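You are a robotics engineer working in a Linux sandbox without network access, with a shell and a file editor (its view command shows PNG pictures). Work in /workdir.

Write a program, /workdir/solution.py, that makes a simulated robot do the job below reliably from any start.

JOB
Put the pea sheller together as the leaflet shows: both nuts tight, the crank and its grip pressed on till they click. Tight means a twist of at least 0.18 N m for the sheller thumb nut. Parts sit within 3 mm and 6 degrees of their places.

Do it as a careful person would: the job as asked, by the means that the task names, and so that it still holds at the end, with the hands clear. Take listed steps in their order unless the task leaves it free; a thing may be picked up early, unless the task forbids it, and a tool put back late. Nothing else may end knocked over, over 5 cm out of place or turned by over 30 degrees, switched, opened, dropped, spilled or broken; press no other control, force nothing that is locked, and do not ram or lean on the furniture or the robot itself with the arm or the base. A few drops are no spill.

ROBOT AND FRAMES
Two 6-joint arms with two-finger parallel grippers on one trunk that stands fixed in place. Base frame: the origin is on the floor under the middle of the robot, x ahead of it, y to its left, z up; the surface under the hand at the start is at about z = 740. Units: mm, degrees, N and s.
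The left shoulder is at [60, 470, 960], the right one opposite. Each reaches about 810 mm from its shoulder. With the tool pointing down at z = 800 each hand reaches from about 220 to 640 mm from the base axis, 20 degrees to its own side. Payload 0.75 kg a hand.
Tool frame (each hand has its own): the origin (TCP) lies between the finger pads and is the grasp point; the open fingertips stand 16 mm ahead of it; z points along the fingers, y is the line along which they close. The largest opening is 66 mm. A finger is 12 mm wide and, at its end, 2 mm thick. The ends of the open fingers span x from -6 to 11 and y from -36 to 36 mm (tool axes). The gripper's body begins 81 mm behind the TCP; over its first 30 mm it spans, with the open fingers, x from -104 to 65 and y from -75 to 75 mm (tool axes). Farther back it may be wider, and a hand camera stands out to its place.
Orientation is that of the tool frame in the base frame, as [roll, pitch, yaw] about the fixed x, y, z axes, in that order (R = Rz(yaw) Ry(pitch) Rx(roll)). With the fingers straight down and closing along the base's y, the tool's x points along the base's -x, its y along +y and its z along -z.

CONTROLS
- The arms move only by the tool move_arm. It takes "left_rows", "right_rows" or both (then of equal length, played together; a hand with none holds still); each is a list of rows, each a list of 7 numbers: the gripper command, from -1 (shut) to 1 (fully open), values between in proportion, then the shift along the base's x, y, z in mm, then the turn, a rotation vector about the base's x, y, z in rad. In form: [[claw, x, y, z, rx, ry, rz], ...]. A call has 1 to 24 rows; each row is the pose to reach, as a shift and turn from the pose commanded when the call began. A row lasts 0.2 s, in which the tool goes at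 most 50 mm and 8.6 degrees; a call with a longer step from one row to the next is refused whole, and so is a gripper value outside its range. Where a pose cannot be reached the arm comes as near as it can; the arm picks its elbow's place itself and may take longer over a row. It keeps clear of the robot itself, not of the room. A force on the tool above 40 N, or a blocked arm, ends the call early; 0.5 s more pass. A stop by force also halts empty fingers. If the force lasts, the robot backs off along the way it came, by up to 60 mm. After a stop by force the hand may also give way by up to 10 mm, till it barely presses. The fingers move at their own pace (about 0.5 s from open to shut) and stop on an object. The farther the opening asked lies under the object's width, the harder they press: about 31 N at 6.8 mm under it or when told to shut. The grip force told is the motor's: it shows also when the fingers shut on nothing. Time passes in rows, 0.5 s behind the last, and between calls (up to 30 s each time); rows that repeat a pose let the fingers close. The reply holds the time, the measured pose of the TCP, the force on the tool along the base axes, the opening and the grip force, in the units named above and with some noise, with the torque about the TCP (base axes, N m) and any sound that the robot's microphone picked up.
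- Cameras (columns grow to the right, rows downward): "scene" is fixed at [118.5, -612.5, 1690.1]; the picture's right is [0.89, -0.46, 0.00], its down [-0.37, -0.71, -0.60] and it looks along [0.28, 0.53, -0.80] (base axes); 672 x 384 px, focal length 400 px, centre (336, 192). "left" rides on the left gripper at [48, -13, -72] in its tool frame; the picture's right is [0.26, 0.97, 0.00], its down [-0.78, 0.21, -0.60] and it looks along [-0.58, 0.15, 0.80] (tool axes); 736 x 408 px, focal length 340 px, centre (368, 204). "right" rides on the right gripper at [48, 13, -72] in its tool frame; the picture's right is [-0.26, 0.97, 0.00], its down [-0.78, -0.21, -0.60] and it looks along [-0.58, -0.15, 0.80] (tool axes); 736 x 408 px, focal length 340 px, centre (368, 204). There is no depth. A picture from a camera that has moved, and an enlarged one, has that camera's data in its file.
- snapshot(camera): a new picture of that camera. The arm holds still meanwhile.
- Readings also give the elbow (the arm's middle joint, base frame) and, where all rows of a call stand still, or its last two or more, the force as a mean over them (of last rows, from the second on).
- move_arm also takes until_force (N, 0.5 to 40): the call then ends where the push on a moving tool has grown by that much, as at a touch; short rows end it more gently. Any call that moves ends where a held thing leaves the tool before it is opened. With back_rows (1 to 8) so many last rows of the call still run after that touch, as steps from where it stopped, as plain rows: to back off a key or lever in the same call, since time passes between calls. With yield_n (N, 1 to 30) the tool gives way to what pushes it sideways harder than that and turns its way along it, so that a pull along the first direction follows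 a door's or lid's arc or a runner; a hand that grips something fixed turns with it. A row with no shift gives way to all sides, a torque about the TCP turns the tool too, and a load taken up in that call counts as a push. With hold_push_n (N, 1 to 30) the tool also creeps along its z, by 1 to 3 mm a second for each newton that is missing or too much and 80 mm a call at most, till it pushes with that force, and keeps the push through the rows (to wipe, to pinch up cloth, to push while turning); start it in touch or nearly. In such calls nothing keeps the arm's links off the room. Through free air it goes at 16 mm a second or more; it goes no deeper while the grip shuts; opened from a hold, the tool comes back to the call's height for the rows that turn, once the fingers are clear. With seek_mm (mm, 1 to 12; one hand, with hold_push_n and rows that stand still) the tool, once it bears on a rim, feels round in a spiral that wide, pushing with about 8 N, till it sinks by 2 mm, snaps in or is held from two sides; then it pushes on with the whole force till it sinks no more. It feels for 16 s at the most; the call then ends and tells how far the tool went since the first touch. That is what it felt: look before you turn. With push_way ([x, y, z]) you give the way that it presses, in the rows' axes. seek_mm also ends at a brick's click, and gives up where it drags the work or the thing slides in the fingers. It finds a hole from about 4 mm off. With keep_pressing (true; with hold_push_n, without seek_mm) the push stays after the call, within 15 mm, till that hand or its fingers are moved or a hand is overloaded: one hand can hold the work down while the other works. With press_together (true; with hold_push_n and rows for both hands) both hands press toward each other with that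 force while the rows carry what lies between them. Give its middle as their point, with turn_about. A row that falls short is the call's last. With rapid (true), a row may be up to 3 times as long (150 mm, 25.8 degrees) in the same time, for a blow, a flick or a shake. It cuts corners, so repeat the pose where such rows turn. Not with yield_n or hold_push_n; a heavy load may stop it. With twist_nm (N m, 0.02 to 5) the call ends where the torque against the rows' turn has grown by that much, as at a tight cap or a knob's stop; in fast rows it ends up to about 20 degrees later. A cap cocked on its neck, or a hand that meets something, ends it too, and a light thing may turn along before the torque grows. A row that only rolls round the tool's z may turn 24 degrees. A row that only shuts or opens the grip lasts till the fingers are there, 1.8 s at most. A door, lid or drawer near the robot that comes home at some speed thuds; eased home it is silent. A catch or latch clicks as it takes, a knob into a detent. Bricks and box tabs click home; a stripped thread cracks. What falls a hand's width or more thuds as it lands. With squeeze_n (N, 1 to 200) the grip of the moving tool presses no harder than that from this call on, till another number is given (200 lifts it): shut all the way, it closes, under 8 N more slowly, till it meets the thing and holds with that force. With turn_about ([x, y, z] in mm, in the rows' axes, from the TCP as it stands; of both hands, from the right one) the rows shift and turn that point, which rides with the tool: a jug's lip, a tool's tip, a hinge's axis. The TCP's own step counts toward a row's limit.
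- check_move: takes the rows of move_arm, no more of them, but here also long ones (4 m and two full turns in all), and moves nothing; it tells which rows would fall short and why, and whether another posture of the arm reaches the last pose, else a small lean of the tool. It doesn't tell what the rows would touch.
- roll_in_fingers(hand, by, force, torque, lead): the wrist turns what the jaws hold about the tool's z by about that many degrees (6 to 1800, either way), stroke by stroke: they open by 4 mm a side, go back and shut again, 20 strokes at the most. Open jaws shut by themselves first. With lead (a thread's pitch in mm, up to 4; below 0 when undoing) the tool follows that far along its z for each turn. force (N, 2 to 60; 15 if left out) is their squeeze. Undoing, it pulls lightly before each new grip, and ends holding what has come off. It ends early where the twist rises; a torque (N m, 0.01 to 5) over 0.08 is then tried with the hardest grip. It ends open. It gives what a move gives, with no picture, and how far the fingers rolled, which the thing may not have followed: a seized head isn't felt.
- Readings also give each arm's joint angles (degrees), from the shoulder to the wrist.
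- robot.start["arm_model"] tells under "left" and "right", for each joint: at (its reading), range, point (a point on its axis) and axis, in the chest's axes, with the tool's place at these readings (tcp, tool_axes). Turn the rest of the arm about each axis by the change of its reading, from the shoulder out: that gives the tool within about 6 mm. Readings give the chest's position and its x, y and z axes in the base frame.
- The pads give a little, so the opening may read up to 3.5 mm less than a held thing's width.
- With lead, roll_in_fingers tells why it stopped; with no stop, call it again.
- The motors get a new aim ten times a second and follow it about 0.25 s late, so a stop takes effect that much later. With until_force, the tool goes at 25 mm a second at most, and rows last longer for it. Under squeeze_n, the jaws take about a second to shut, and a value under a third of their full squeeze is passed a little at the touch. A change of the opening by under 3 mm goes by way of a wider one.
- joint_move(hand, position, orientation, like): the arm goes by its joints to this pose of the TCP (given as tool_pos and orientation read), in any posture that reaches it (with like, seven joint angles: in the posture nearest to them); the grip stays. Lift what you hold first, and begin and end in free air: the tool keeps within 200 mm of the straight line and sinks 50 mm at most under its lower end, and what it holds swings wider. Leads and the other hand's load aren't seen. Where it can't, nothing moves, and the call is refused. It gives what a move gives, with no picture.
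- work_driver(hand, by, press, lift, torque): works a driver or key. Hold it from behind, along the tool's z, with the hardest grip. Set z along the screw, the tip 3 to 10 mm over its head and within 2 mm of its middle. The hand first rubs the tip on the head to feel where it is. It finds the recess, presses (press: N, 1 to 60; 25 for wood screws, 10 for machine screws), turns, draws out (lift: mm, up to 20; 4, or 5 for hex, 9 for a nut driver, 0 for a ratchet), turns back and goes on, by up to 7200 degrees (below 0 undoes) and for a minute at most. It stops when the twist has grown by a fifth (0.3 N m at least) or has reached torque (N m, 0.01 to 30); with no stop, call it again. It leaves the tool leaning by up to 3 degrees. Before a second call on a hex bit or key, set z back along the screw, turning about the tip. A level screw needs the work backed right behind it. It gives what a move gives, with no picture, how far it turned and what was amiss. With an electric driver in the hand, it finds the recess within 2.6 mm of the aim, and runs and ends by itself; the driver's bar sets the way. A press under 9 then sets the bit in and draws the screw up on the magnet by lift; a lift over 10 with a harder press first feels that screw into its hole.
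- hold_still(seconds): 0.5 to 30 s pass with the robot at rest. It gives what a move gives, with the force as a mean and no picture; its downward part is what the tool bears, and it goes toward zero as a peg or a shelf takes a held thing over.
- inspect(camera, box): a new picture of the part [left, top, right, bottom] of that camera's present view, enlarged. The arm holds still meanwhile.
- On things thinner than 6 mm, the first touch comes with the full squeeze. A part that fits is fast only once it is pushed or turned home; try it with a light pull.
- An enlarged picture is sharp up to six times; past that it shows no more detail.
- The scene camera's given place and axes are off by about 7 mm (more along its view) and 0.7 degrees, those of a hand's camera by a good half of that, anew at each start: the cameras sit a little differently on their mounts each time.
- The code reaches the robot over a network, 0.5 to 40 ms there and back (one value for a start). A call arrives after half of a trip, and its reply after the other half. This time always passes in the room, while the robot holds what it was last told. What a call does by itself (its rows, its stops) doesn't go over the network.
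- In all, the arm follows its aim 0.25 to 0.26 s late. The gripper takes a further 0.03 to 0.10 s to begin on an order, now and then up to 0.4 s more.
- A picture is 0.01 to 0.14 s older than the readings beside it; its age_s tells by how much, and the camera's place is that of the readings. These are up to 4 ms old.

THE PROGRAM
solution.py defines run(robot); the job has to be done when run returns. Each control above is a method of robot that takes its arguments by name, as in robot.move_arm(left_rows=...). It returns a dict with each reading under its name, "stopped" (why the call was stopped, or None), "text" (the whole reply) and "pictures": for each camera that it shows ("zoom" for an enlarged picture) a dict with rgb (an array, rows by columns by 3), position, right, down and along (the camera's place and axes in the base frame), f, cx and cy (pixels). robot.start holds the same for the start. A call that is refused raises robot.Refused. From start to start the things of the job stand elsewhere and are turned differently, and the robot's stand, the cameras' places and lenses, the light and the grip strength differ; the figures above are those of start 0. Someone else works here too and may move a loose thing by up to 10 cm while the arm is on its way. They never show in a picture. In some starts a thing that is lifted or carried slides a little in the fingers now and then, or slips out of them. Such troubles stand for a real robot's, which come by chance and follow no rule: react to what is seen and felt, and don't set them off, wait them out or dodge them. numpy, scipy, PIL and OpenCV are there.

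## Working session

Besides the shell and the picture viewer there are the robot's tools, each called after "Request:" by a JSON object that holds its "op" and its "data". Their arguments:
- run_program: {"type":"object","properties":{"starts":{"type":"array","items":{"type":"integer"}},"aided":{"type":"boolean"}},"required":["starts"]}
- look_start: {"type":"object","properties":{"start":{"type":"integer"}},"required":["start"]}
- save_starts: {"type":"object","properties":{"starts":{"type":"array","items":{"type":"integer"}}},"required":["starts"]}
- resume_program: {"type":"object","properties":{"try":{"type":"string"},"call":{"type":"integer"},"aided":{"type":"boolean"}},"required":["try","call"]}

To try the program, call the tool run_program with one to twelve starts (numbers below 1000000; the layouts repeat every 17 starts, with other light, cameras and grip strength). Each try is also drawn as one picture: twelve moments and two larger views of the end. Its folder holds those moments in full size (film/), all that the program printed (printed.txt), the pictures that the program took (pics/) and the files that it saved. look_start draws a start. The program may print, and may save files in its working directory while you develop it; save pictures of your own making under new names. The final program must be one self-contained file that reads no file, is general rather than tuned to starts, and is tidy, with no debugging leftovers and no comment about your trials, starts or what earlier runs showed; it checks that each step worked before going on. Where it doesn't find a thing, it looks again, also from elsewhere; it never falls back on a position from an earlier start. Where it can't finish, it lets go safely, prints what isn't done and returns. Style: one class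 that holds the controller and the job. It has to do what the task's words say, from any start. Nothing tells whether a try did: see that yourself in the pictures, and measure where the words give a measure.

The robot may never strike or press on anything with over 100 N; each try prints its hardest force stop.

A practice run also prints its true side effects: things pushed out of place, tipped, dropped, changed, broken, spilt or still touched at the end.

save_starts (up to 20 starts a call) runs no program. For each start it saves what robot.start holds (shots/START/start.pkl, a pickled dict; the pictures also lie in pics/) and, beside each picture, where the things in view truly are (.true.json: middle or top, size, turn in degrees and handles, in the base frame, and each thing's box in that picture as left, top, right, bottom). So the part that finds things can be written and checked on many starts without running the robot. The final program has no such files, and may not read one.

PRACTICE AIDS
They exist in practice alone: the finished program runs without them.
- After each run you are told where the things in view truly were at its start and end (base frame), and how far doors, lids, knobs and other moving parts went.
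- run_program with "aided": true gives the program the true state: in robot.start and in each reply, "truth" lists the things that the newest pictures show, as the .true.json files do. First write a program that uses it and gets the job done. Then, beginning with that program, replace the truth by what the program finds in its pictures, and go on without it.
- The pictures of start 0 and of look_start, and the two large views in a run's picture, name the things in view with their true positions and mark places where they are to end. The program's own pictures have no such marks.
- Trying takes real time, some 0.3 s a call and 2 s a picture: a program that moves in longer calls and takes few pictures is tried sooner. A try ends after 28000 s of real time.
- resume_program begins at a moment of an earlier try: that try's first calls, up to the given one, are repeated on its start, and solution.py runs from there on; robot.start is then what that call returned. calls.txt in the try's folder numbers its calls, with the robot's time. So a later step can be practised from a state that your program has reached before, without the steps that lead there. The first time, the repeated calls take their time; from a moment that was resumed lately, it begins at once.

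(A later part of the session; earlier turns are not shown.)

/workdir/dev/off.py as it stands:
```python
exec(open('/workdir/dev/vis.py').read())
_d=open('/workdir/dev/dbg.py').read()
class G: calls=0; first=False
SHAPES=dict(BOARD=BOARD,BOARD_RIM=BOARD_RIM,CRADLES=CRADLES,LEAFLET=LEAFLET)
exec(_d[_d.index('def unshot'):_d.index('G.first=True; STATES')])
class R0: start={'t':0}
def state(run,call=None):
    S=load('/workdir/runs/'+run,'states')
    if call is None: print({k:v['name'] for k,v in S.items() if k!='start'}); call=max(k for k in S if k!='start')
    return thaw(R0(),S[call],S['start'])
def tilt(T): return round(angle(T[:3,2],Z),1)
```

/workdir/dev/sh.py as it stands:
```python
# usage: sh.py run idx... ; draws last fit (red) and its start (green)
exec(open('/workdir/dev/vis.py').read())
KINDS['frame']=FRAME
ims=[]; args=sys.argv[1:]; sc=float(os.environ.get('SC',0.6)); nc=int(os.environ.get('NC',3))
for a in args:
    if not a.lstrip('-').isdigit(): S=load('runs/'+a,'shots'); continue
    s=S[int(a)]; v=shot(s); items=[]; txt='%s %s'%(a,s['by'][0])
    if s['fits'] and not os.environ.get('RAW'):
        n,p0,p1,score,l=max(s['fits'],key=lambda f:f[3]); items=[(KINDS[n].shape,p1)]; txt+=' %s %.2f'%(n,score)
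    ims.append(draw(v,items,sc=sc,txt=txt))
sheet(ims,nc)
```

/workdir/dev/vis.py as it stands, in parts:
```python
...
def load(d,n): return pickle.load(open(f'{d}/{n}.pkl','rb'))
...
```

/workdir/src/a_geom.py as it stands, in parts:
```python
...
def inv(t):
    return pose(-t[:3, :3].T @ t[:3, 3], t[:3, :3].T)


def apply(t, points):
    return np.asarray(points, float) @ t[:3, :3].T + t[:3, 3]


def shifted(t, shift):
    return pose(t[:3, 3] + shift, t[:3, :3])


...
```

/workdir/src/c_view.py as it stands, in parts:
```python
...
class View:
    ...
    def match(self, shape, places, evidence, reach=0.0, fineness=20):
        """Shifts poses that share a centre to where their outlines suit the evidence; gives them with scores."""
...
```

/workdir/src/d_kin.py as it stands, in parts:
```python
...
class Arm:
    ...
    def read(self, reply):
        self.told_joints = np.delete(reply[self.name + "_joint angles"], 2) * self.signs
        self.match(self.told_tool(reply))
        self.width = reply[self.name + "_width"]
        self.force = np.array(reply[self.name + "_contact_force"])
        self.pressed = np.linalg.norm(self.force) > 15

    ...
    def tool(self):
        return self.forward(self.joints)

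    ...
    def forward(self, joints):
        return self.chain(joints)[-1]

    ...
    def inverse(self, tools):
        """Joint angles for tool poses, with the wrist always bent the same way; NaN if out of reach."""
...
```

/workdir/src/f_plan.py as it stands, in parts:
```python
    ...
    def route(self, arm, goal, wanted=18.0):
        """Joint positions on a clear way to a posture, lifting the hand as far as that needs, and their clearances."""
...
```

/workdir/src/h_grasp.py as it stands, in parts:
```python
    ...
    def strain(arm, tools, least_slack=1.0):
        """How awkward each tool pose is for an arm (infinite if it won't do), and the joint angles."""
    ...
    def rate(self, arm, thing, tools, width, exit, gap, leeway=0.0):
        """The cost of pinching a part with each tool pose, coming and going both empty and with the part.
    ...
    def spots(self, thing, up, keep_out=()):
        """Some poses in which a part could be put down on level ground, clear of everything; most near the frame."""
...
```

View /workdir/v/a.png

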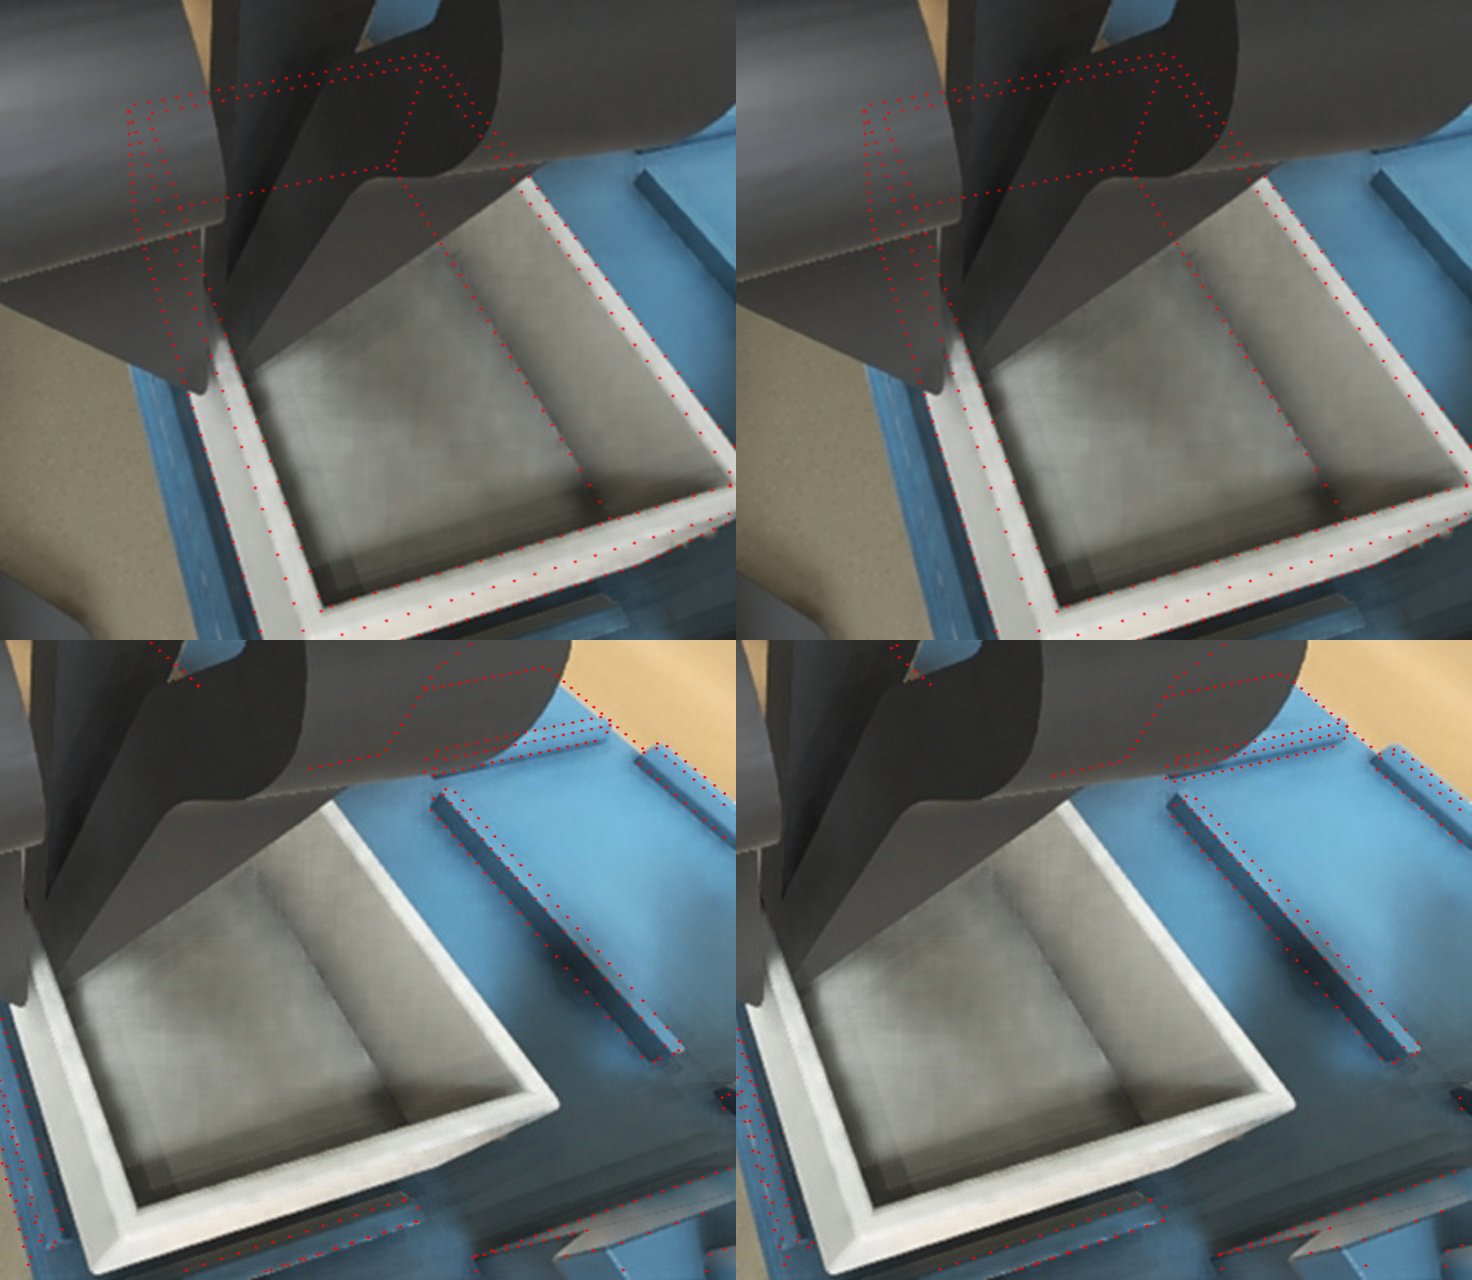

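```bash
cd /workdir && cat > dev/t_mv.py <<'EOF'
exec(open('/workdir/dev/off.py').read())
run,a,b=sys.argv[1],int(sys.argv[2]),int(sys.argv[3])
ST=load('runs/'+run,'states'); k=min(c for c in ST if c!='start' and c>=b); j=state(run,k)
M=load('runs/'+run,'moves'); F=j.frame
for m in M:
    if a<=m['call']<=b:
        arm=[x for x in j.arms if x.name==m['h']][0]
        T=arm.forward(m['q1']); Gl=arm.forward(m['path'][-1]); A=arm.forward(m['a1']+m['off'])
        print(m['call'],m['h'][0],m['load'],'tool',apply(inv(F),T[:3,3]).round(1),'goal',apply(inv(F),Gl[:3,3]).round(1),'aim',apply(inv(F),A[:3,3]).round(1),'F',(m['force']@F[:3,:3]).round(1),'q',m['q1'].round(0))
EOF
python3 dev/t_mv.py 034_start70 290 309; python3 dev/t_mv.py 034_start70 324 344; sed -n 298,310p runs/034_start70/calls.txt | cut -c1-200
```

```text
290 r white pea catcher tool [  0.1 -92.4  61.6] goal [ -2.  -90.6  63.2] aim [ -6.2 -88.   68.7] F [ 5.9 -3.7  0.4] q [ 64.  45.  70.  -0.  65. -26.]
293 r white pea catcher tool [ -2.8 -90.9  52.6] goal [ -3.1 -91.8  53.3] aim [ -4.3 -91.2  55.6] F [-0.5  1.   1.1] q [ 64.  46.  70.  -0.  64. -26.]
294 r white pea catcher tool [ -2.7 -91.   52.3] goal [ -3.2 -91.7  52.6] aim [ -9.3 -90.2  69.2] F [-1.2  0.1 -0.6] q [ 64.  46.  70.  -0.  64. -26.]
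295 r white pea catcher tool [ -2.8 -91.1  52.3] goal [ -3.1 -91.8  52.3] aim [ -9.3 -90.4  68.9] F [-2.4  0.9  0.7] q [ 64.  46.  70.  -0.  64. -26.]
296 r white pea catcher tool [ -2.8 -91.1  52.4] goal [ -3.1 -91.8  52.3] aim [ -9.4 -90.5  68.9] F [-1.5  1.3 -0.5] q [ 64.  46.  70.  -0.  64. -26.]
297 r white pea catcher tool [ -2.8 -91.1  52.4] goal [ -3.1 -91.8  52.4] aim [ -9.4 -90.6  69. ] F [-1.4  0.1  0.1] q [ 64.  46.  70.  -0.  64. -26.]
298 r white pea catcher tool [ -2.9 -91.2  52.4] goal [ -3.1 -91.8  52.4] aim [ -9.5 -90.8  69. ] F [-0.6  0.4 -0.6] q [ 64.  46.  70.  -0.  64. -26.]
299 r white pea catcher tool [ -3.3 -90.8  45.6] goal [ -3.1 -91.8  41.8] aim [ -5.3 -92.9  44.2] F [ 4.3 -0.5  6.2] q [ 64.  47.  70.  -0.  63. -26.]
300 r white pea catcher tool [ -3.8 -90.7  45.4] goal [ -3.1 -91.8  39.8] aim [ -5.3 -92.9  42.2] F [ 2.3 -0.7 11. ] q [ 64.  47.  70.  -0.  63. -26.]
301 r white pea catcher tool [ -4.7 -90.6  45.6] goal [ -3.1 -91.8  41.8] aim [ -6.8 -90.8  47.6] F [ 3.8 -2.9  5.7] q [ 64.  47.  70.  -0.  62. -26.]
302 r white pea catcher tool [ -3.8 -91.1  45.6] goal [ -3.1 -91.8  41.8] aim [ -6.7 -90.6  47.6] F [ 7.6 -3.2  5.5] q [ 64.  47.  70.  -0.  62. -26.]
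303 r white pea catcher tool [ -3.7 -91.5  45.6] goal [ -3.1 -91.8  41.8] aim [ -6.8 -90.8  47.6] F [ 8.6 -3.2  6.3] q [ 64.  47.  70.  -0.  62. -26.]
306 r None tool [ -2.8 -91.6  85.2] goal [ -3.9 -91.7  85.5] aim [-12.3 -89.  116.7] F [-0.3 -0.1 -3. ] q [ 64.  43.  70.  -0.  67. -26.]
307 r None tool [ 26.3 -69.8 133.8] goal [ 27.9 -69.3 132.4] aim [ 25.4 -68.5 158.4] F [-6.4  4.  -1.7] q [ 60.  36.  73.   0.  71. -30.]
325 r yellow hull catcher tool [-3.8 91.3 52.4] goal [-5.7 91.7 56.5] aim [-8.5 92.1 63.4] F [ 8.9 -7.9  0.9] q [ 46.  66.  31.  10.  73. -47.]
326 r yellow hull catcher tool [-4.4 91.8 55. ] goal [-5.8 91.8 56.4] aim [-12.   94.6  80.8] F [-3.6  3.4 -1. ] q [ 46.  66.  31.  10.  73. -47.]
327 r yellow hull catcher tool [-5.5 92.5 56.6] goal [-5.8 91.7 56.3] aim [-12.5  95.   79.9] F [ 6.2 -5.5 -1.2] q [ 46.  66.  30.  10.  73. -47.]
328 r yellow hull catcher tool [-5.8 92.6 56.8] goal [-6.  92.  56.6] aim [-12.   94.5  79.1] F [-5.4  4.6 -1.2] q [ 46.  66.  31.  10.  73. -47.]
329 r yellow hull catcher tool [-5.2 92.  57.1] goal [-5.4 92.1 56.7] aim [-10.2  94.5  79. ] F [ 0.8 -0.8 -1.8] q [ 46.  66.  30.  10.  73. -47.]
330 r yellow hull catcher tool [-5.6 91.9 58.8] goal [-5.6 91.6 57.1] aim [-11.6  93.9  79.6] F [ 7.2 -6.8 -1.1] q [ 46.  67.  30.  10.  74. -46.]
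331 r yellow hull catcher tool [-6.6 92.7 61.6] goal [-5.6 92.  56.5] aim [-11.1  95.2  78.5] F [ 7.5 -6.6  0.3] q [ 46.  67.  29.  10.  74. -47.]
332 r yellow hull catcher tool [-6.1 92.3 48.8] goal [-5.7 91.7 45. ] aim [-8.7 92.  50.2] F [ 7.1 -6.6  5.7] q [ 46.  66.  33.  10.  71. -47.]
333 r yellow hull catcher tool [-6.5 92.6 48.8] goal [-5.7 91.7 43. ] aim [-9.7 92.5 52. ] F [0.8 0.2 5.8] q [ 46.  66.  32.  10.  71. -47.]
334 r yellow hull catcher tool [-4.7 92.1 48.9] goal [-5.7 91.7 45. ] aim [-12.3  97.4  83.6] F [-9.3  8.9 -1.5] q [ 46.  66.  33.  10.  71. -47.]
336 r yellow hull catcher tool [-5.4 92.4 48.6] goal [-5.7 91.7 45. ] aim [-12.3  97.4  83.6] F [ 1.3  0.3 -1.5] q [ 46.  67.  32.  10.  72. -47.]
338 r yellow hull catcher tool [-4.2 92.3 48.6] goal [-5.7 91.7 45. ] aim [-12.7  97.   83.7] F [-0.9  0.3 -1.3] q [ 46.  67.  32.  10.  72. -47.]
341 r None tool [ 4.2 91.5 89.3] goal [ 5.8 92.  86.7] aim [  0.9  95.8 124.5] F [-8.3  8.2 -1.3] q [ 45.  61.  35.  10.  74. -47.]
342 r None tool [ 73.4  55.9 158.5] goal [ 75.9  55.8 154.8] aim [ 72.4  58.1 185.9] F [-5.   4.2 -0.8] q [ 43.  36.  69.  11.  65. -52.]
298 385.3 s move_arm
299 386.8 s move_arm
300 387.5 s move_arm
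301 390.3 s move_arm
302 393.4 s move_arm
303 396.8 s move_arm
304 397.7 s move_arm
305 398.6 s move_arm
306 400.1 s move_arm
307 401.1 s move_arm
308 401.1 s snapshot
309 401.3 s inspect
310 402.9 s move_arm
```

```bash
cd /workdir && for r in 030_start44 030_start49 034_start72 034_start82; do echo $r; awk '/===== .*white/{f=1} /===== .*fork/{f=0} f' runs/$r/o.txt | grep -E "gauge|feed|misfit|sight" | cut -c1-130; done
```

```text
030_start44
[280 323s] gauge 0.73 390 d [ 0.1 -0.1 -0.4  0.6 -0.   1.1] w 1.5 v 165
[282 330s]   sight 0.6 280 [-0.1 -0.1  0.1  0.9  0.3 -0.5] v 166
[283 330s] gauge 0.68 385 d [-0.1  0.   0.1 -0.1 -0.   0. ] w 1.5 v 167
[290 338s] feed True [-1.3 -0.9  0.8] [-0.2 -0.3  0. ] calls 2
[295 342s]   sight 0.6 1639 [ 0.  -0.  -0.1  0.5  0.2 -0. ] v 168
[296 342s] misfit white pea catcher 0.62 540 [-0.3  1.9  0.  -0.2 -1.3  2.1]  v 169
[309 359s] gauge 0.47 400 d [ 0.8 -1.   0.4 -0.8 -0.1  0.9] w 1.7 v 172
[311 366s]   sight 0.73 94 [ 0.  -0.  -0.1 -0.2  0.4 -0.2] v 173
[312 366s] gauge 0.43 392 d [ 0.1 -0.  -0.1  0.1  0.1 -0.5] w 1.7 v 174
[320 386s] feed False [ 0.9 -0.7  3.6] [-0.2 -0.3  0. ] calls 5
[324 390s]   sight 0.6 151 [-0.   0.  -0.  -0.3 -0.2  0.1] v 175
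[325 390s] gauge 0.43 395 d [ 0.  -0.5 -0.   0.1  0.  -0.2] w 1.7 v 176
[336 411s] feed False [ 0.4 -0.2  3.2] [-0.2 -0.4  0.1] calls 5
[340 415s]   sight 0.64 113 [-0.   0.   0.   0.2 -0.2  0.2] v 177
[341 415s] gauge 0.45 395 d [ 0.  -0.4  0.  -0.  -0.  -0. ] w 1.7 v 178
[353 442s] feed False [ 0.  -0.1  2.7] [ 0.  -0.3  0.1] calls 5
[357 446s]   sight 0.58 151 [-0.   0.   0.1 -0.   0.   0.2] v 179
[358 446s] gauge 0.58 208 d [ 2.3 71.5  5.3  5.8 -2.1  6.4] w 1.7 v 180
[359 446s] gauge 0.6 210 d [ 0.3  0.1  0.3  0.2 -0.5 -0.2] w 1.7 v 181
[360 446s] gauge 0.7 175 d [-1.9  8.3  0.2  1.6 -0.5  8.7] w 1.7 v 182
[361 446s] gauge 0.71 175 d [-0.2 -0.4 -0.1 -0.3 -0.2  0.3] w 1.7 v 183
[362 446s] gauge 0.73 178 d [-0.  -0.2 -0.  -0.1 -0.   0.1] w 1.7 v 184
[365 460s] gauge 0.59 188 d [ 0.7 -6.1 -0.6  1.9  0.2  0.1] w 1.7 v 185
[373 472s]   sight 0.53 2786 [ 0.   0.   0.  -0.9 -0.2 -0. ] v 186
[375 474s]   sight 0.53 2749 [ 0.   0.  -0.1 -0.1 -0.1  0. ] v 187
[395 490s] gauge 0.78 218 d [-0.3 -0.3  0.3 -0.  -0.4  0.4] w 1.9 v 197
[399 504s] gauge 0.75 220 d [ 0.6  0.4 -0.3 -0.   0.2 -0.3] w 1.9 v 199
[407 512s] feed True [ 2.1 -0.6  1.5] [-0.3  0.6 -0.1] calls 2
[412 517s]   sight 0.54 1649 [-0.1 -0.   0.1  1.3 -1.1  0.2] v 200
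[413 517s] misfit yellow hull catcher 0.82 585 [ 0.2  0.1 -0.4 -0.2 -0.3  0.9]  v 201
030_start49
[184 192s] gauge 0.6 460 d [ 0.   0.1 -0.3 -1.   0.1 -1.2] w 2.2 v 142
[186 203s]   sight 0.52 452 [-0.   0.  -0.1 -0.7  0.6  0.1] v 143
[187 203s] gauge 0.56 458 d [ 0.3  0.5  0.1 -0.  -0.   0. ] w 2.2 v 144
[191 209s] feed True [1.5 0.9 2.2] [-0.1 -0.1 -0. ] calls 2
[196 213s]   sight 0.42 1522 [ 0.1  0.1  0.2 -2.   1.2  0.1] v 145
[197 213s] misfit white pea catcher 0.66 580 [1.  0.4 0.1 1.2 0.3 3.9]  v 146
[208 226s] gauge 0.6 510 d [ 0.4 -0.4  0.1  0.7  0.4 -0.2] w 2.1 v 149
[209 226s] gauge 0.6 505 d [ 0.2 -0.   0.  -0.1  0.1  0.1] w 2.1 v 150
[210 226s] gauge 0.61 505 d [ 0.1  0.   0.  -0.   0.1  0. ] w 2.1 v 151
[212 236s] gauge 0.59 505 d [-0.2 -0.1 -0.  -0.2 -0.1  0.4] w 2.1 v 152
[220 248s]   sight 0.41 3156 [ 0.   0.   0.3 -2.9 -0.7  0. ] v 153
[230 259s] gauge 0.69 455 d [-0.1  0.8 -0.2 -0.1  0.1 -2.2] w 1.7 v 156
[233 277s]   sight 0.35 296 [-0.  -0.1 -0.3  2.6 -1.1 -0.3] v 157
[234 277s] gauge 0.65 450 d [ 0.5  0.3 -0.1 -0.2 -0.1 -0.4] w 1.7 v 158
[243 295s] feed False [1.5 1.8 3. ] [ 0.3  0.2 -0.1] calls 5
[247 298s]   sight 0.46 319 [ 0.  -0.1 -0.1  2.   1.3 -0.1] v 159
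[248 298s] gauge 0.64 450 d [-0.   0.1  0.1  0.  -0.1 -0.1] w 1.7 v 160
[256 316s] feed False [0.2 0.7 3. ] [0.1 0.2 0. ] calls 5
[261 320s]   sight 0.49 324 [-0.  -0.  -0.1  0.5  0.2  0. ] v 161
[262 320s] gauge 0.64 448 d [-0.  0.  0.  0. -0. -0.] w 1.7 v 162
[269 338s] feed False [0.1 0.9 2.9] [0.2 0.1 0.3] calls 5
[273 341s]   sight 0.5 312 [ 0.   0.  -0.1 -0.1  0.2  0. ] v 163
[274 341s] gauge 0.64 450 d [-0.   0.5 -0.  -0.  -0.  -0.1] w 1.7 v 164
[281 358s] feed False [ 1.  -0.5  2.6] [ 0.4 -0.1  0. ] calls 5
[285 362s]   sight 0.49 343 [-0.   0.  -0.2  0.4  0.2  0.2] v 165
[286 362s] gauge 0.64 448 d [-0.   0.5  0.  -0.  -0.  -0.1] w 1.7 v 166
[294 381s] feed False [0.5 0.2 2.4] [ 0.2 -0.  -0.3] calls 5
[298 384s] gauge 0.65 448 d [ 0.1  0.4  0.  -0.  -0.  -0.1] w 1.7 v 167
[299 384s] gauge 0.64 448 d [ 0.  0. -0.  0. -0.  0.] w 1.7 v 168
[301 399s] gauge 0.59 452 d [-0.2 -0.4 -0.1 -0.1  0.2  0.6] w 1.7 v 169
[311 411s]   sight 0.41 3107 [-0.   0.  -0.2 -2.5 -3.  -0.1] v 170
[322 423s] gauge 0.67 308 d [-0.3  0.1 -0.2  0.7  0.  -0.7] w 1.7 v 173
[324 432s]   sight 0.52 155 [-0.  -0.1  0.2  2.8  2.1  0. ] v 174
[325 432s] gauge 0.63 310 d [-0.8  0.5 -0.2  0.4 -0.2 -0.7] w 1.7 v 175
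[334 441s] feed True [0.3 1.7 2. ] [-0.2 -0.1  0.1] calls 2
[339 446s]   sight 0.35 846 [ 0.   0.   0.2 -0.9  0.3 -0. ] v 176
[340 446s] misfit yellow hull catcher 0.48 560 [ 3.8 -2.1 -0.2  0.3  0.6  2.3]  v 177
[342 447s]   sight 0.4 1521 [ 0.   0.  -0.3 -0.6  0.3 -0. ] v 178
[343 447s] misfit yellow hull catcher 0.57 435 [ 5.7  0.4 -0.   1.1  2.5 -3.8]  v 179
[345 450s]   sight 0.5 1903 [ 0.1  0.   0.1 -0.   1.1  0.2] v 180
[346 450s] misfit yellow hull catcher 0.72 640 [ 0.2  0.5 -0.   0.6  1.   2.5]  v 181
034_start72
[210 279s] gauge 0.68 282 d [-0.4  0.1  0.1  0.  -0.2  0.3] w 1.9 v 116
[213 293s]   sight 0.59 77 [ 0.  -0.   0.2 -0.6 -0.1  0.2] v 117
[214 293s] gauge 0.66 298 d [ 0.2  0.1 -0.  -0.   0.1 -0. ] w 1.9 v 118
[222 302s] feed True [ 1.5 -0.6 -1.2] [ 0.1 -0.   0.1] calls 1
[227 308s]   sight 0.61 2033 [ 0.   0.  -0.1 -0.3  0.3 -0. ] v 119
[228 308s] misfit white pea catcher 0.61 565 [ 0.5 -1.7 -0.8  1.2 -0.4 -0.3]  v 120
[241 325s] gauge 0.79 280 d [-0.4 -0.2  0.2 -0.  -0.1  0.4] w 1.9 v 123
[243 330s] gauge 0.73 282 d [-0.1  0.6 -0.4  0.   0.   0.2] w 1.9 v 124
[266 357s] gauge 0.59 370 d [ 1.3  1.  -0.2 -0.2 -0.  -0.2] w 1.7 v 127
[269 370s]   sight 0.69 249 [ 0.1 -0.   0.2  0.   0.9 -0.2] v 128
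[270 370s] gauge 0.69 370 d [-1.5  0.4  0.1 -0.  -0.4  1.1] w 1.7 v 129
[277 388s] feed True [1.2 1.1 3.1] [0.3 0.2 0.1] calls 5
[282 393s]   sight 0.6 1394 [ 0.1  0.1 -0.1  1.3  0.2  0.2] v 130
[283 393s] misfit yellow hull catcher 0.76 515 [0.2 0.1 0.  0.3 1.1 0.1]  v 131
034_start82
[343 411s] gauge 0.57 482 d [ 0.4  0.6 -0.1 -0.7 -0.2 -0.5] w 1.9 v 211
[346 423s] gauge 0.64 480 d [ 0.1 -0.2  0.2  0.3 -0.1 -0.2] w 1.9 v 212
[365 443s] gauge 0.75 470 d [ 0.5  0.5 -0.3  2.4 -0.1 -1. ] w 1.8 v 215
[367 454s]   sight 0.48 447 [-0.   0.  -0.1 -0.6 -0.1 -0. ] v 216
[368 454s] gauge 0.7 470 d [ 0.5  0.1 -0.1  0.1 -0.  -0.2] w 1.8 v 217
[380 476s] feed True [-1.3 -0.6  3.2] [ 0.2  0.  -0. ] calls 5
[385 480s]   sight 0.28 1433 None v 218
[385 480s]   sight 0.35 1448 [ 0.  -0.1 -0.1 -0.7  4.2  0.1] v 218
[386 480s] misfit white pea catcher 0.34 590 [-5.8 -2.7 -1.2 -0.1 -4.5  4.1]  v 219
[388 485s]   sight 0.4 2109 [ 0.   0.  -0.1  0.2 -0.8  0. ] v 220
[389 485s] misfit white pea catcher 0.72 675 [ 0.3 -0.6 -0.2  0.8 -1.9  1.4]  v 221
[402 504s] gauge 0.73 338 d [ 0.1 -0.2  0.3 -2.4 -0.1  2.6] w 1.8 v 224
[404 514s]   sight 0.43 77 [-0.1  0.   0.1 -0.3 -1.9  0.1] v 225
[405 514s] gauge 0.74 335 d [-0.1  0.2 -0.  -0.1 -0.1  0.2] w 1.8 v 226
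[416 539s] feed True [ 2.5 -0.6  3.2] [-0.3  0.5  0.1] calls 7
[421 545s]   sight 0.51 1532 [-0.2 -0.   0.2  2.5 -2.5  0.8] v 227
[422 545s] misfit yellow hull catcher 0.54 665 [ 0.2  1.4 -0.8  0.2  0.5  0.2]  v 228
```

```bash
cd /workdir && python3 dev/t_mv.py 034_start83 710 727; sed -n 714,726p runs/034_start83/calls.txt | cut -c1-200; SC=0.66 NC=3 RAW=1 python3 dev/sh.py 034_start83 214 215 216 223 224 225
```

```text
710 r bridge tool [ 11.6  -1.6 192.3] goal [ 13.   -1.9 188. ] aim [ 10.8  -1.4 198.2] F [ 7.3 -5.5  1. ] q [ 57.  54.  41.  36.  51. -50.]
712 r bridge tool [ 11.8  -1.2 200.4] goal [ 11.4  -1.2 202.4] aim [  9.9  -1.7 252. ] F [-0.1  0.3 -4.6] q [ 57.  54.  39.  35.  53. -48.]
713 r bridge tool [ 11.9  -1.1 202.2] goal [ 11.4  -1.2 204.5] aim [ 10.2  -1.3 254.4] F [ 0.1 -0.9 -6.2] q [ 57.  54.  39.  35.  53. -48.]
714 r bridge tool [ 12.   -1.4 208.1] goal [ 11.4  -1.2 210.7] aim [ 10.4  -2.1 260.2] F [ 1.1 -1.  -5.2] q [ 57.  54.  38.  34.  54. -47.]
715 r bridge tool [ 12.   -1.3 211.6] goal [ 11.4  -1.2 213.3] aim [ 10.6  -2.2 262.8] F [ 0.9 -0.2 -5.1] q [ 57.  53.  37.  34.  54. -47.]
720 r bridge tool [268.3 -49.4 154.4] goal [272.8 -50.  129.8] aim [268.3 -48.8 146.1] F [-1.2  0.3  0.2] q [55. 23. 89. -2. 66. 55.]
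721 r bridge tool [271.2 -49.4 140.4] goal [272.8 -50.  129.8] aim [270.2 -49.1 132.6] F [-1.   0.9  0.1] q [55. 24. 91. -1. 64. 55.]
722 r bridge tool [271.4 -49.8 139. ] goal [272.8 -50.  127.8] aim [270.2 -49.1 130.6] F [-1.3  1.1 -0.3] q [55. 24. 91. -1. 64. 55.]
725 r None tool [268.2 -51.8 196.8] goal [270.5 -51.5 182.6] aim [265.3 -50.3 208.5] F [-0.  -0.1 -2.1] q [56. 20. 87. -3. 71. 57.]
727 r None tool [ 71.8 -96.3 297.9] goal [ 70.7 -96.  288.2] aim [ 67.9 -97.7 303.8] F [ 5.9 -4.4 -3.3] q [67. 34. 49.  8. 71. 86.]
714 985.5 s move_arm
715 986.2 s move_arm
716 986.3 s inspect
717 986.9 s inspect
718 990.6 s move_arm
719 990.7 s inspect
720 995.9 s move_arm
721 997.4 s move_arm
722 998.1 s move_arm
723 999.0 s move_arm
724 1000.0 s move_arm
725 1001.5 s move_arm
726 1002.4 s move_arm
```

View /workdir/v/a.png

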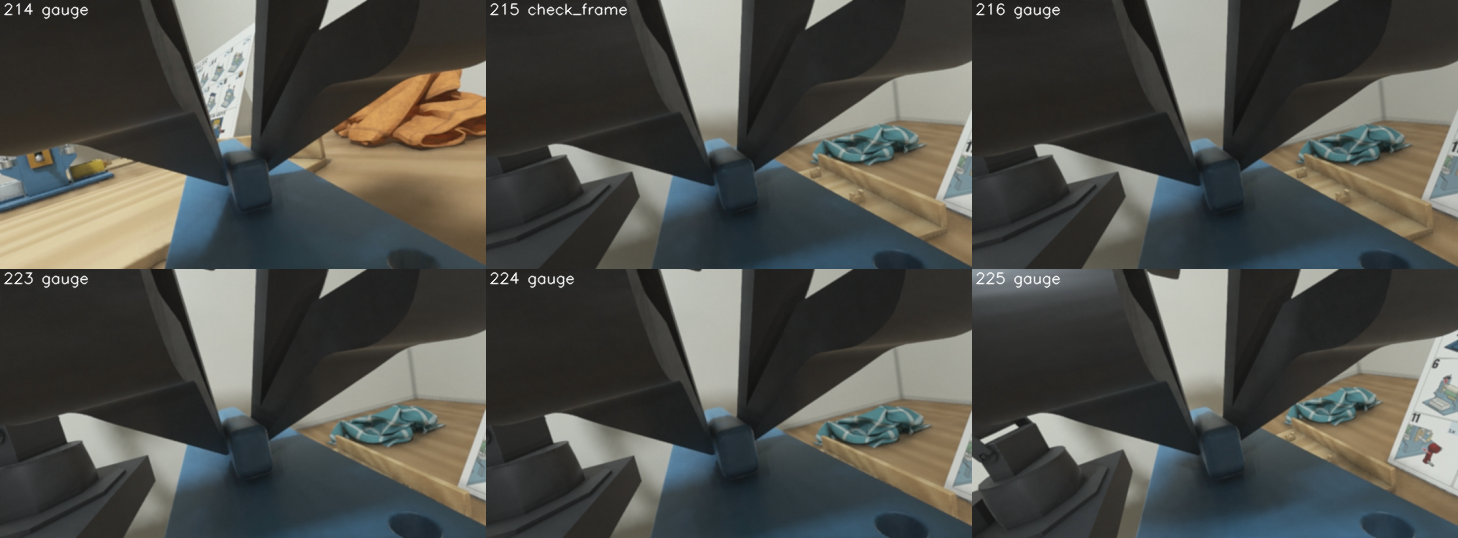

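```bash
cd /workdir && cat > dev/t_b.py <<'EOF'
exec(open('/workdir/dev/off.py').read())
S=load('runs/034_start83','shots'); j=state('034_start83',715); arm=j.arms[1]
for i in (224,225): print(S[i]['q'],S[i]['tool'][:3,3],S[i]['t'])
print('left',j.arms[0].tool[:3,3],j.arms[0].joints)
j.robot.start['t']=0; j.reply={'t':986}
thing=arm.load; up=thing.kind.ups[0]
places=j.spots(thing,up)
costs=j.strain(arm,places[:,None]@thing.kind.twins@inv(arm.hold))[0].min(1)
costs+=np.linalg.norm(places[:,:3,3]-arm.tool[:3,3],axis=1)/150
for place in places[np.argsort(costs)[:12]]:
    if np.isfinite(j.rate(arm,thing,place@thing.kind.twins@inv(arm.hold),arm.width,30*Z,4)).any(): break
print(place[:3,3])
path,cl=j.route(arm,arm.inverse(shifted(place@inv(arm.hold),30*Z)))
for q,c in list(zip(path,cl))[:40:2]: print(q.round(0),arm.forward(q)[:3,3].round(0),round(c))
EOF
python3 dev/t_b.py; grep -h "!!" runs/03[014]_start*/o.txt | grep -v heard | cut -c1-170 | sed -E 's/^\[[^]]*\]//' | sort | uniq -c | sort -rn | head
```

```text
[ 55.7   53.14  37.07  37.22  54.33 -49.11] [363.01 156.8  952.89] 986.2
[ 55.75  48.65  31.85  29.69  68.83 -35.35] [ 350.99  125.85 1007.18] 990.6
left [ 297.8   432.4  1033.51] [ -9.55 -22.6  117.61  -0.08  84.27  -9.5 ]
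[431.87  17.02 740.26]
[ 57.  53.  35.  34.  56. -46.] [363. 156. 962.] 19
[ 57.  54.  31.  32.  59. -43.] [363. 156. 982.] 19
[ 57.  53.  28.  31.  62. -41.] [ 361.  153. 1002.] 19
[ 57.  51.  30.  30.  62. -39.] [ 361.  147. 1010.] 19
[ 57.  50.  31.  27.  62. -35.] [ 364.  143. 1006.] 19
[ 57.  50.  33.  24.  62. -31.] [ 367.  139. 1003.] 19
[ 57.  49.  34.  22.  61. -27.] [ 369.  134. 1000.] 19
[ 58.  48.  36.  19.  61. -23.] [372. 129. 997.] 19
[ 58.  47.  37.  17.  61. -19.] [375. 125. 995.] 19
[ 58.  46.  38.  14.  60. -15.] [378. 120. 993.] 19
[ 58.  45.  40.  11.  60. -12.] [381. 114. 991.] 19
[59. 45. 41.  9. 60. -8.] [384. 109. 990.] 19
[59. 44. 43.  6. 59. -4.] [387. 104. 989.] 19
[59. 43. 44.  3. 59.  0.] [390.  98. 988.] 19
[59. 42. 46.  1. 59.  4.] [393.  93. 988.] 19
[60. 41. 47. -2. 58.  8.] [396.  88. 988.] 19
[60. 41. 48. -5. 58. 12.] [398.  82. 988.] 19
[60. 40. 50. -7. 58. 16.] [401.  77. 989.] 19
[ 60.  39.  51. -10.  57.  20.] [404.  71. 990.] 19
[ 60.  38.  53. -12.  57.  23.] [406.  66. 991.] 19
      2  !! move_arm ['stopped in row 8 (left hand): the held thing left the tool; the commanded pose is now the measured one']
      1  !! move_arm ['the left wrist leant on something, up to 7 N']
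      1  !! move_arm ['stopped in row 9 (right hand): the held thing left the tool; the commanded pose is now the measured one']
      1  !! move_arm ['stopped in row 9 (left hand): the held thing left the tool; the commanded pose is now the measured one']
      1  !! move_arm ['stopped in row 8 (right hand): the arm was blocked; the commanded pose is now the measured one']
      1  !! move_arm ['stopped in row 6 (left hand): the held thing left the tool; the commanded pose is now the measured one']
      1  !! move_arm ['stopped in row 5 (left hand): the held thing left the tool; the commanded pose is now the measured one']
      1  !! move_arm ['stopped in row 2 (left hand): the held thing left the tool; the commanded pose is now the measured one']
      1  !! move_arm ['stopped in row 15 (left hand): the force on the tool passed its limit at 42 N (the readings are from after the stop); the commanded pose is now t
      1  !! move_arm ['stopped in row 10 (left hand): the held thing left the tool; the commanded pose is now the measured one']
```

```bash
cd /workdir && grep -v "   sight" runs/034_start82/o.txt | awk '/===== .*crank grip/{f=1} f' | cut -c1-200 | head -14; echo; for d in runs/03[014]_start*; do grep -B4 -E "left the tool|has left the fingers" $d/o.txt | grep -v "   sight" | cut -c1-150 | sed "s/^/$(basename $d | cut -c10-) /"; done | head -120
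```

```text
===== [1201 1629s] crank grip cpu 304 wall 3231
[1205 1640s] prepare crank grip right at [ 607.  -237.   769.9] moved [ 3.8 -4.  -8.6] tilt 0.6 m 0.76 w 19 way [-0.5  0.  -0.9] spot [374.3 -51.8 749.6] v 394
[1214 1652s] pick width 17.8 fit 0.64 307.2 [ 0.7 -0.8 -0.5] hold-nom [ 0.  -0.6 -0.   0.2 -0.   0.1]
[1215 1652s] gauge 0.57 190 d [-0.3  0.1  0.3 -0.5 -0.1  0.8] w 17.8 v 396
[1217 1658s] gauge 0.68 282 d [  1.2 -21.1  -0.4  10.5  -0.1   0.7] w 18.8 v 397
[1218 1660s] !! move_arm ['heard: thud', 'stopped in row 1 (right hand): the held thing left the tool; the commanded pose is now the measured one']
[1218 1660s] SETBACK the arm was stopped: stopped in row 1 (right hand): the held thing left the tool; the commanded pose is now the measured one v 397 ['install', 'fit_part', 'put_down', 'straight', 
===== [1218 1660s] setback cpu 313 wall 3268
===== [1729 2190s] leave cpu 424 wall 4140
===== [1730 2193s] end cpu 424 wall 4142

48 ===== [626 837s] pod guide cpu 227 wall 1654
48 [630 844s] prepare pod guide right at [609.9 -82.  763.3] moved [-1.8 -0.9 -0.1] tilt 0.5 m 0.63 w 50 way [ 0.   0.5 -0.9] spot None v 237
48 [641 857s] pick width 49.2 fit 0.66 846.0 [ 0.5 -0.6 -0.5] hold-nom [-0.  -0.5  0.  -0.6  0.   1.1]
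48 [642 857s] gauge 0.65 806 d [-0.4  0.8 -0.6 -1.5 -0.1  0.8] w 49.2 v 239
48 [643 861s] !! move_arm ['stopped in row 9 (right hand): the held thing left the tool; the commanded pose is now the measured one']
48 [643 861s] withdraw calls 0
48 [643 861s] SETBACK the arm was stopped: stopped in row 9 (right hand): the held thing left the tool; the commanded pose is now the measured one v 239 
48 --
48 [970 1303s]   settle True [ 0.4 -1.  -0.7] [ 0.2 -0.   0. ] n 1
48 [979 1321s] prepare crank left at [ 375.8 -173.5  763.2] moved [-0.   1.5  1.7] tilt 0.2 m 0.78 w 24 way [ 0.7  0.  -0.7] spot None v 287
48 [989 1334s] pick width 22.4 fit 0.7 381.75 [-0.2  0.2 -0.7] hold-nom [ 0.   0.1  0.  -1.2  0.  -0.7]
48 [990 1334s] gauge 0.67 383 d [ 0.1 -0.5 -0.6 -0.2  0.1  1.4] w 22.4 v 289
48 [992 1345s] !! move_arm ['heard: thud', 'stopped in row 20 (left hand): the held thing left the tool; the commanded pose is now the measured one']
48 [992 1345s] withdraw calls 0
48 [992 1345s] SETBACK the arm was stopped: stopped in row 20 (left hand): the held thing left the tool; the commanded pose is now the measured one v 289
50 ===== [542 681s] pod guide cpu 168 wall 1327
50 [545 686s] prepare pod guide right at [ 571.2 -473.8  763.2] moved [ 0.4 -0.9  0.6] tilt 7.3 m 0.76 w 50 way [ 0.   0.3 -1. ] spot None v 192
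50 [554 696s] pick width 49.1 fit 0.77 847.0 [ 0.5  0.4 -0.2] hold-nom [ 0.  -0.1 -0.  -0.1  0.  -0.7]
50 [555 696s] gauge 0.73 803 d [ 0.1  0.3 -0.3  0.2 -0.1  0.1] w 49.1 v 194
50 [556 699s] !! move_arm ['heard: thud', 'stopped in row 8 (right hand): the held thing left the tool; the commanded pose is now the measured one']
50 [556 699s] withdraw calls 0
50 [556 699s] SETBACK the arm was stopped: stopped in row 8 (right hand): the held thing left the tool; the commanded pose is now the measured one v 194 
52 ===== [220 266s] bearing fork cpu 78 wall 595
52 [223 271s] prepare bearing fork left at [268.2 528.5 764.7] moved [ 0.   1.2 -0.1] tilt 0.6 m 0.75 w 20 way [ 0.  0. -1.] spot None v 104
52 [232 281s] pick width 19.0 fit 0.7 595.5 [ 0.4 -0.3 -0.4] hold-nom [ 0.   0.1 -0.  -0.2  0.   0.2]
52 [233 281s] gauge 0.77 406 d [-0.5  0.1 -0.1 -0.3  0.1  0.5] w 19.0 v 106
52 [234 285s] !! move_arm ['heard: thud', 'stopped in row 15 (left hand): the held thing left the tool; the commanded pose is now the measured one']
52 [234 285s] withdraw calls 0
52 [234 285s] SETBACK the arm was stopped: stopped in row 15 (left hand): the held thing left the tool; the commanded pose is now the measured one v 106 
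53 ===== [404 514s] bearing fork cpu 185 wall 1118
53 [407 522s] prepare bearing fork left at [498.8 429.4 764.5] moved [-0.2  0.6  0.7] tilt 0.3 m 0.79 w 20 way [ 0.  -0.5 -0.9] spot None v 203
53 [419 535s] pick width 18.9 fit 0.81 418.5 [ 0.3  0.2 -0.6] hold-nom [ 0.  -0.   0.   0.3  0.  -0.7]
53 [420 535s] gauge 0.77 290 d [-0.6  0.6 -0.7 -0.2  0.2  0.8] w 18.9 v 205
53 [421 538s] !! move_arm ['stopped in row 8 (left hand): the held thing left the tool; the commanded pose is now the measured one']
53 [421 538s] withdraw calls 0
53 [421 538s] SETBACK the arm was stopped: stopped in row 8 (left hand): the held thing left the tool; the commanded pose is now the measured one v 205 [
53 --
53 [440 560s] prepare bearing fork left at [511.6 467.5 750.1] moved [-0.1  0.9 -0. ] tilt 90.0 m 0.8 w 30 way [-1.   0.  -0.3] spot [527.3  69.1 750.2] 
53 [451 575s] pick width 28.8 fit 0.81 496.5 [ 0.6 -0.1 -0.6] hold-nom [-0.   0.1  0.  -0.8 -0.   0.8]
53 [452 575s] gauge 0.78 429 d [ 0.  -0.1  0.2 -0.7  0.2  1.4] w 28.8 v 220
53 [453 578s] !! move_arm ['stopped in row 8 (left hand): the held thing left the tool; the commanded pose is now the measured one']
53 [453 578s] SETBACK the arm was stopped: stopped in row 8 (left hand): the held thing left the tool; the commanded pose is now the measured one v 220 [
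55 [795 1033s] roll 310 False J6 153.93 at [ 62.   19.6 172.5] tilt 0.1 F [-1.7  3.3 -0.3] M [-0.14, 0.04, 0.01] w 25.5 21.4
55 [799 1039s] roll back -154.4 [ 62.5  20.  191. ]
55 [803 1046s] roll 310 False J6 154.37 at [ 61.8  20.  172.6] tilt 0.2 F [ 0.6 -0.4  3.6] M [0.09, 0.08, 0.05] w 26.0 21.3
55 [807 1052s] roll back -154.54 [ 63.   17.9 189. ]
55 [811 1058s] !! move_arm ['stopped in row 6 (left hand): the held thing left the tool; the commanded pose is now the measured one']
55 [811 1058s] roll 310 True J6 -39.35 at [ 67.2   4.4 173.3] tilt 1.6 F [ 0.6 -2.9  7.1] M [0.08, 0.0, -0.03] w 0.0 16.7
55 [815 1063s] roll back -155.19 [ 62.3  23.8 195.9]
55 [823 1072s] !! move_arm ['stopped in row 9 (left hand): the held thing left the tool; the commanded pose is now the measured one']
55 --
55 [870 1132s] roll 310 True J6 -139.56 at [ 64.7  18.2 170.1] tilt 0.4 F [ 5. -8.  2.] M [0.1, 0.22, -0.17] w 24.6 21.2
55 [874 1136s] roll back -154.61 [ 60.8  22.4 200.7]
55 [881 1146s] roll 60 False J6 -95.48 at [ 67.5   6.2 172.8] tilt 0.8 F [-13.3   8.   -1.7] M [-0.09, 0.01, -0.01] w 7.1 20.9
55 [882 1148s] !! move_arm ['stopped in row 2 (left hand): the held thing left the tool; the commanded pose is now the measured one']
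55 [885 1152s] SETBACK the arm was stopped: stopped in row 2 (left hand): the held thing left the tool; the commanded pose is now the measured one v 240 
57 ===== [923 1144s] thumb nut cpu 242 wall 1848
57 [926 1149s] prepare thumb nut left at [350.8 492.4 748.7] moved [-0.9  0.3  0.2] tilt 4.8 m 0.78 w 26.6 way [-0.5  0.  -0.9] spot None v 324
57 [936 1159s] pick width 26.0 fit 0.61 226.8 [ 1.3 -0.1 -0.3] hold-nom [ 0.   0.2  0.   1.1 -0.   1. ]
57 [937 1159s] gauge 0.74 188 d [ 0.4 -2.   0.4 -0.4  0.1  1.1] w 26.0 v 326
57 [938 1163s] !! move_arm ['heard: thud', 'stopped in row 10 (left hand): the held thing left the tool; the commanded pose is now the measured one']
57 [938 1163s] withdraw calls 0
57 [938 1163s] SETBACK the arm was stopped: stopped in row 10 (left hand): the held thing left the tool; the commanded pose is now the measured one v 326
59 [853 1088s] misfit thumb nut 0.68 258 [-1.1  2.2 -0.  -0.3 -0.3  0.7]  v 272
59 ===== [853 1088s] thumb nut cpu 220 wall 1730
59 [857 1101s] prepare thumb nut left at [669.9  90.4 748.5] moved [ 0.1 -0.4  0.6] tilt 0.9 m 0.82 w 26.6 way [-0.7  0.  -0.7] spot None v 273
59 [869 1115s] pick width 13.0 fit 0.7 262.8 [-0.2 -0.3 -0.5] hold-nom [ 4.8  0.9 -5.1  0.7  1.2  0.5]
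59 [869 1115s] SETBACK the thumb nut has left the fingers v 274 ['install', 'fit_part', 'mount', 'insert', 'bring', 'gauge', 'check_load']
64 [255 297s] gauge 0.55 100 d [ 0.1 -0.   0.  -0.1  0.  -0. ] w 13.0 v 169
64 [256 298s]   settle True [ 0.1  0.9 -1.1] [-0.1  0.2  0. ] n 0
64 [281 338s] !! move_arm ['stopped in row 5 (left hand): the held thing left the tool; the commanded pose is now the measured one']
64 [286 344s] SETBACK the arm was stopped: stopped in row 5 (left hand): the held thing left the tool; the commanded pose is now the measured one v 171 [
62 [196 222s] gauge 0.68 435 d [-0.2  0.1  0.1 -0.1 -0.2  0.1] w 2.1 v 148
62 [197 224s]   settle True [-0.7 -0.2 -0.5] [0.1 0.1 0.2] n 0
62 [204 246s] prepare thumb nut left at [553.3 142.9 748.3] moved [-1.2  1.2 -0.5] tilt 0.7 m 0.82 w 26.6 way [-0.5  0.  -0.9] spot [597.  155.1 740.5] v
62 [214 259s] pick width 0.2 fit 0.72 258.0 [ 0.5 -0.1 -0.2] hold-nom [-0.   0.2 -0.   0.7 -0.   0.1]
62 [214 259s] SETBACK the thumb nut has left the fingers v 150 ['site_frame', 'put_down', 'bring', 'gauge', 'check_load']
76 [602 868s] misfit spring 0.57 141 [ 0.7 -3.2  0.   1.   1.1  0.6]  v 192
76 ===== [602 868s] pod guide cpu 233 wall 1641
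76 [606 876s] prepare pod guide right at [ 527.4 -146.1  755.2] moved [ 2.  -0.2 -0.5] tilt 0.5 m 0.72 w 50 way [ 0.   0.3 -1. ] spot None v 193
76 [614 885s] pick width 0.9 fit 0.74 845.0 [-0.4  0.1 -1. ] hold-nom [ 0.   0.1  0.  -0.8  0.  -0.4]
76 [614 885s] SETBACK the pod guide has left the fingers v 194 ['install', 'fit_part', 'mount', 'insert', 'bring', 'gauge', 'check_load']
77 [289 368s] gauge 0.58 451 d [ 0.2  1.2  0.1 -0.7  0.   0.7] w 22.2 v 194
77 [291 372s]   settle True [ 0.6 -0.3 -0.5] [0.3 0.1 0.2] n 1
77 [314 408s] !! move_arm ['stopped in row 10 (left hand): the held thing left the tool; the commanded pose is now the measured one']
77 [319 414s] SETBACK the arm was stopped: stopped in row 10 (left hand): the held thing left the tool; the commanded pose is now the measured one v 196 
77 --
77 ===== [850 1173s] bridge cpu 321 wall 2170
77 [854 1182s] prepare bridge right at [ 474.8 -457.   758.3] moved [-2.1  1.2  1. ] tilt 5.2 m 0.86 w 12 way [-0.5  0.  -0.9] spot None v 306
77 [864 1192s] pick width 11.5 fit 0.8 310.0 [-0.5 -0.5  0.1] hold-nom [-0.   0.2 -0.  -1.4 -0.  -0.2]
77 [865 1192s] gauge 0.82 229 d [-0.7 -0.1  0.1 -0.4  0.1 -0. ] w 11.5 v 308
77 [866 1196s] !! move_arm ['heard: thud', 'stopped in row 15 (right hand): the held thing left the tool; the commanded pose is now the measured one']
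77 [866 1196s] withdraw calls 0
77 [866 1196s] SETBACK the arm was stopped: stopped in row 15 (right hand): the held thing left the tool; the commanded pose is now the measured one v 30
80 [801 1131s] misfit thumb nut 0.68 263 [-0.7  2.4 -0.  -0.7  0.1  0.9]  v 221
80 ===== [801 1131s] thumb nut cpu 266 wall 2184
80 [804 1138s] prepare thumb nut left at [291.1 199.1 757.9] moved [-1.5  0.2  0.6] tilt 0.6 m 0.84 w 26.6 way [-0.3  0.  -1. ] spot None v 222
80 [814 1151s] pick width 12.6 fit 0.74 220.8 [ 0.4 -0.4 -0.2] hold-nom [-0.  -0.  -0.   0.5 -0.  -0.2]
80 [814 1151s] SETBACK the thumb nut has left the fingers v 223 ['install', 'fit_part', 'mount', 'insert', 'bring', 'gauge', 'check_load']
82 [1205 1640s] prepare crank grip right at [ 607.  -237.   769.9] moved [ 3.8 -4.  -8.6] tilt 0.6 m 0.76 w 19 way [-0.5  0.  -0.9] spot [374.3 -51.8 749
82 [1214 1652s] pick width 17.8 fit 0.64 307.2 [ 0.7 -0.8 -0.5] hold-nom [ 0.  -0.6 -0.   0.2 -0.   0.1]
82 [1215 1652s] gauge 0.57 190 d [-0.3  0.1  0.3 -0.5 -0.1  0.8] w 17.8 v 396
82 [1217 1658s] gauge 0.68 282 d [  1.2 -21.1  -0.4  10.5  -0.1   0.7] w 18.8 v 397
82 [1218 1660s] !! move_arm ['heard: thud', 'stopped in row 1 (right hand): the held thing left the tool; the commanded pose is now the measured one']
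82 [1218 1660s] SETBACK the arm was stopped: stopped in row 1 (right hand): the held thing left the tool; the commanded pose is now the measured one v 39
```

```bash
cd /workdir && cat > dev/t_vis.py <<'EOF'
import pickle,glob,re,collections
tot=collections.Counter()
for d in sorted(glob.glob('/workdir/runs/03[014]_start*')):
    S=pickle.load(open(d+'/shots.pkl','rb')); L=open(d+'/o.txt').read().split('\n')
    feeds=[(int(l[1:].split()[0]),l) for l in L if re.match(r'\[\d+ \d+s\] (feed|hook_in) ',l)]
    last=None
    for i,s in enumerate(S):
        if s['by'][:2]==['check_frame','insert']:
            f=next((l for c,l in feeds if c>s['call']),'')
            ok='True' in f; ln=max([x[4] for x in s['fits']],default=0)
            key='none' if not s['fits'] else '<200' if ln<200 else '<400' if ln<400 else 'more'
            first=last is None or last[0]!=s['load'] or last[1]
            last=(s['load'],ok)
            if first: tot[key,ok]+=1
            if not s['fits']: print(d[-11:],s['call'],s['load'],ok,first)
print(sorted(tot.items()))
EOF
python3 dev/t_vis.py
```

```text
030_start42 703 bridge True True
030_start43 398 yellow hull catcher True True
030_start43 800 bridge True True
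030_start44 398 yellow hull catcher True True
030_start47 727 bridge True True
030_start49 734 bridge False True
030_start49 756 bridge False False
030_start49 776 bridge False False
030_start49 796 bridge False False
030_start49 816 bridge False False
030_start50 612 bridge True True
030_start51 637 bridge True True
030_start51 1079 crank grip True True
030_start51 1132 crank grip True True
030_start51 1188 crank grip True True
030_start51 1246 crank grip True True
030_start51 1300 crank grip True True
030_start51 1356 crank grip True True
030_start51 1409 crank grip True True
030_start51 1464 crank grip True True
030_start51 1517 crank grip True True
030_start51 1625 crank grip True True
030_start52 550 bridge True True
030_start63 677 bridge True True
031_start54 351 yellow hull catcher True True
031_start54 392 bearing fork True True
031_start54 790 bridge True True
031_start58 186 white pea catcher True True
031_start58 770 bridge True True
031_start58 1116 crank grip True True
031_start59 724 bridge True True
031_start60 792 bridge True True
031_start61 789 bridge True True
031_start61 1132 crank grip True True
031_start64 1095 crank grip True True
031_start68 632 bridge True True
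034_start70 771 thumb nut True True
034_start72 635 bridge True True
034_start76 699 bridge True True
034_start76 1013 crank grip True True
034_start81 839 bridge True True
034_start83 147 white pea catcher True True
034_start83 642 bridge False True
034_start83 661 bridge False False
034_start83 679 bridge False False
034_start83 697 bridge False False
[(('<200', False), 1), (('<200', True), 63), (('<400', False), 5), (('<400', True), 126), (('more', False), 14), (('more', True), 367), (('none', False), 2), (('none', True), 37)]
```

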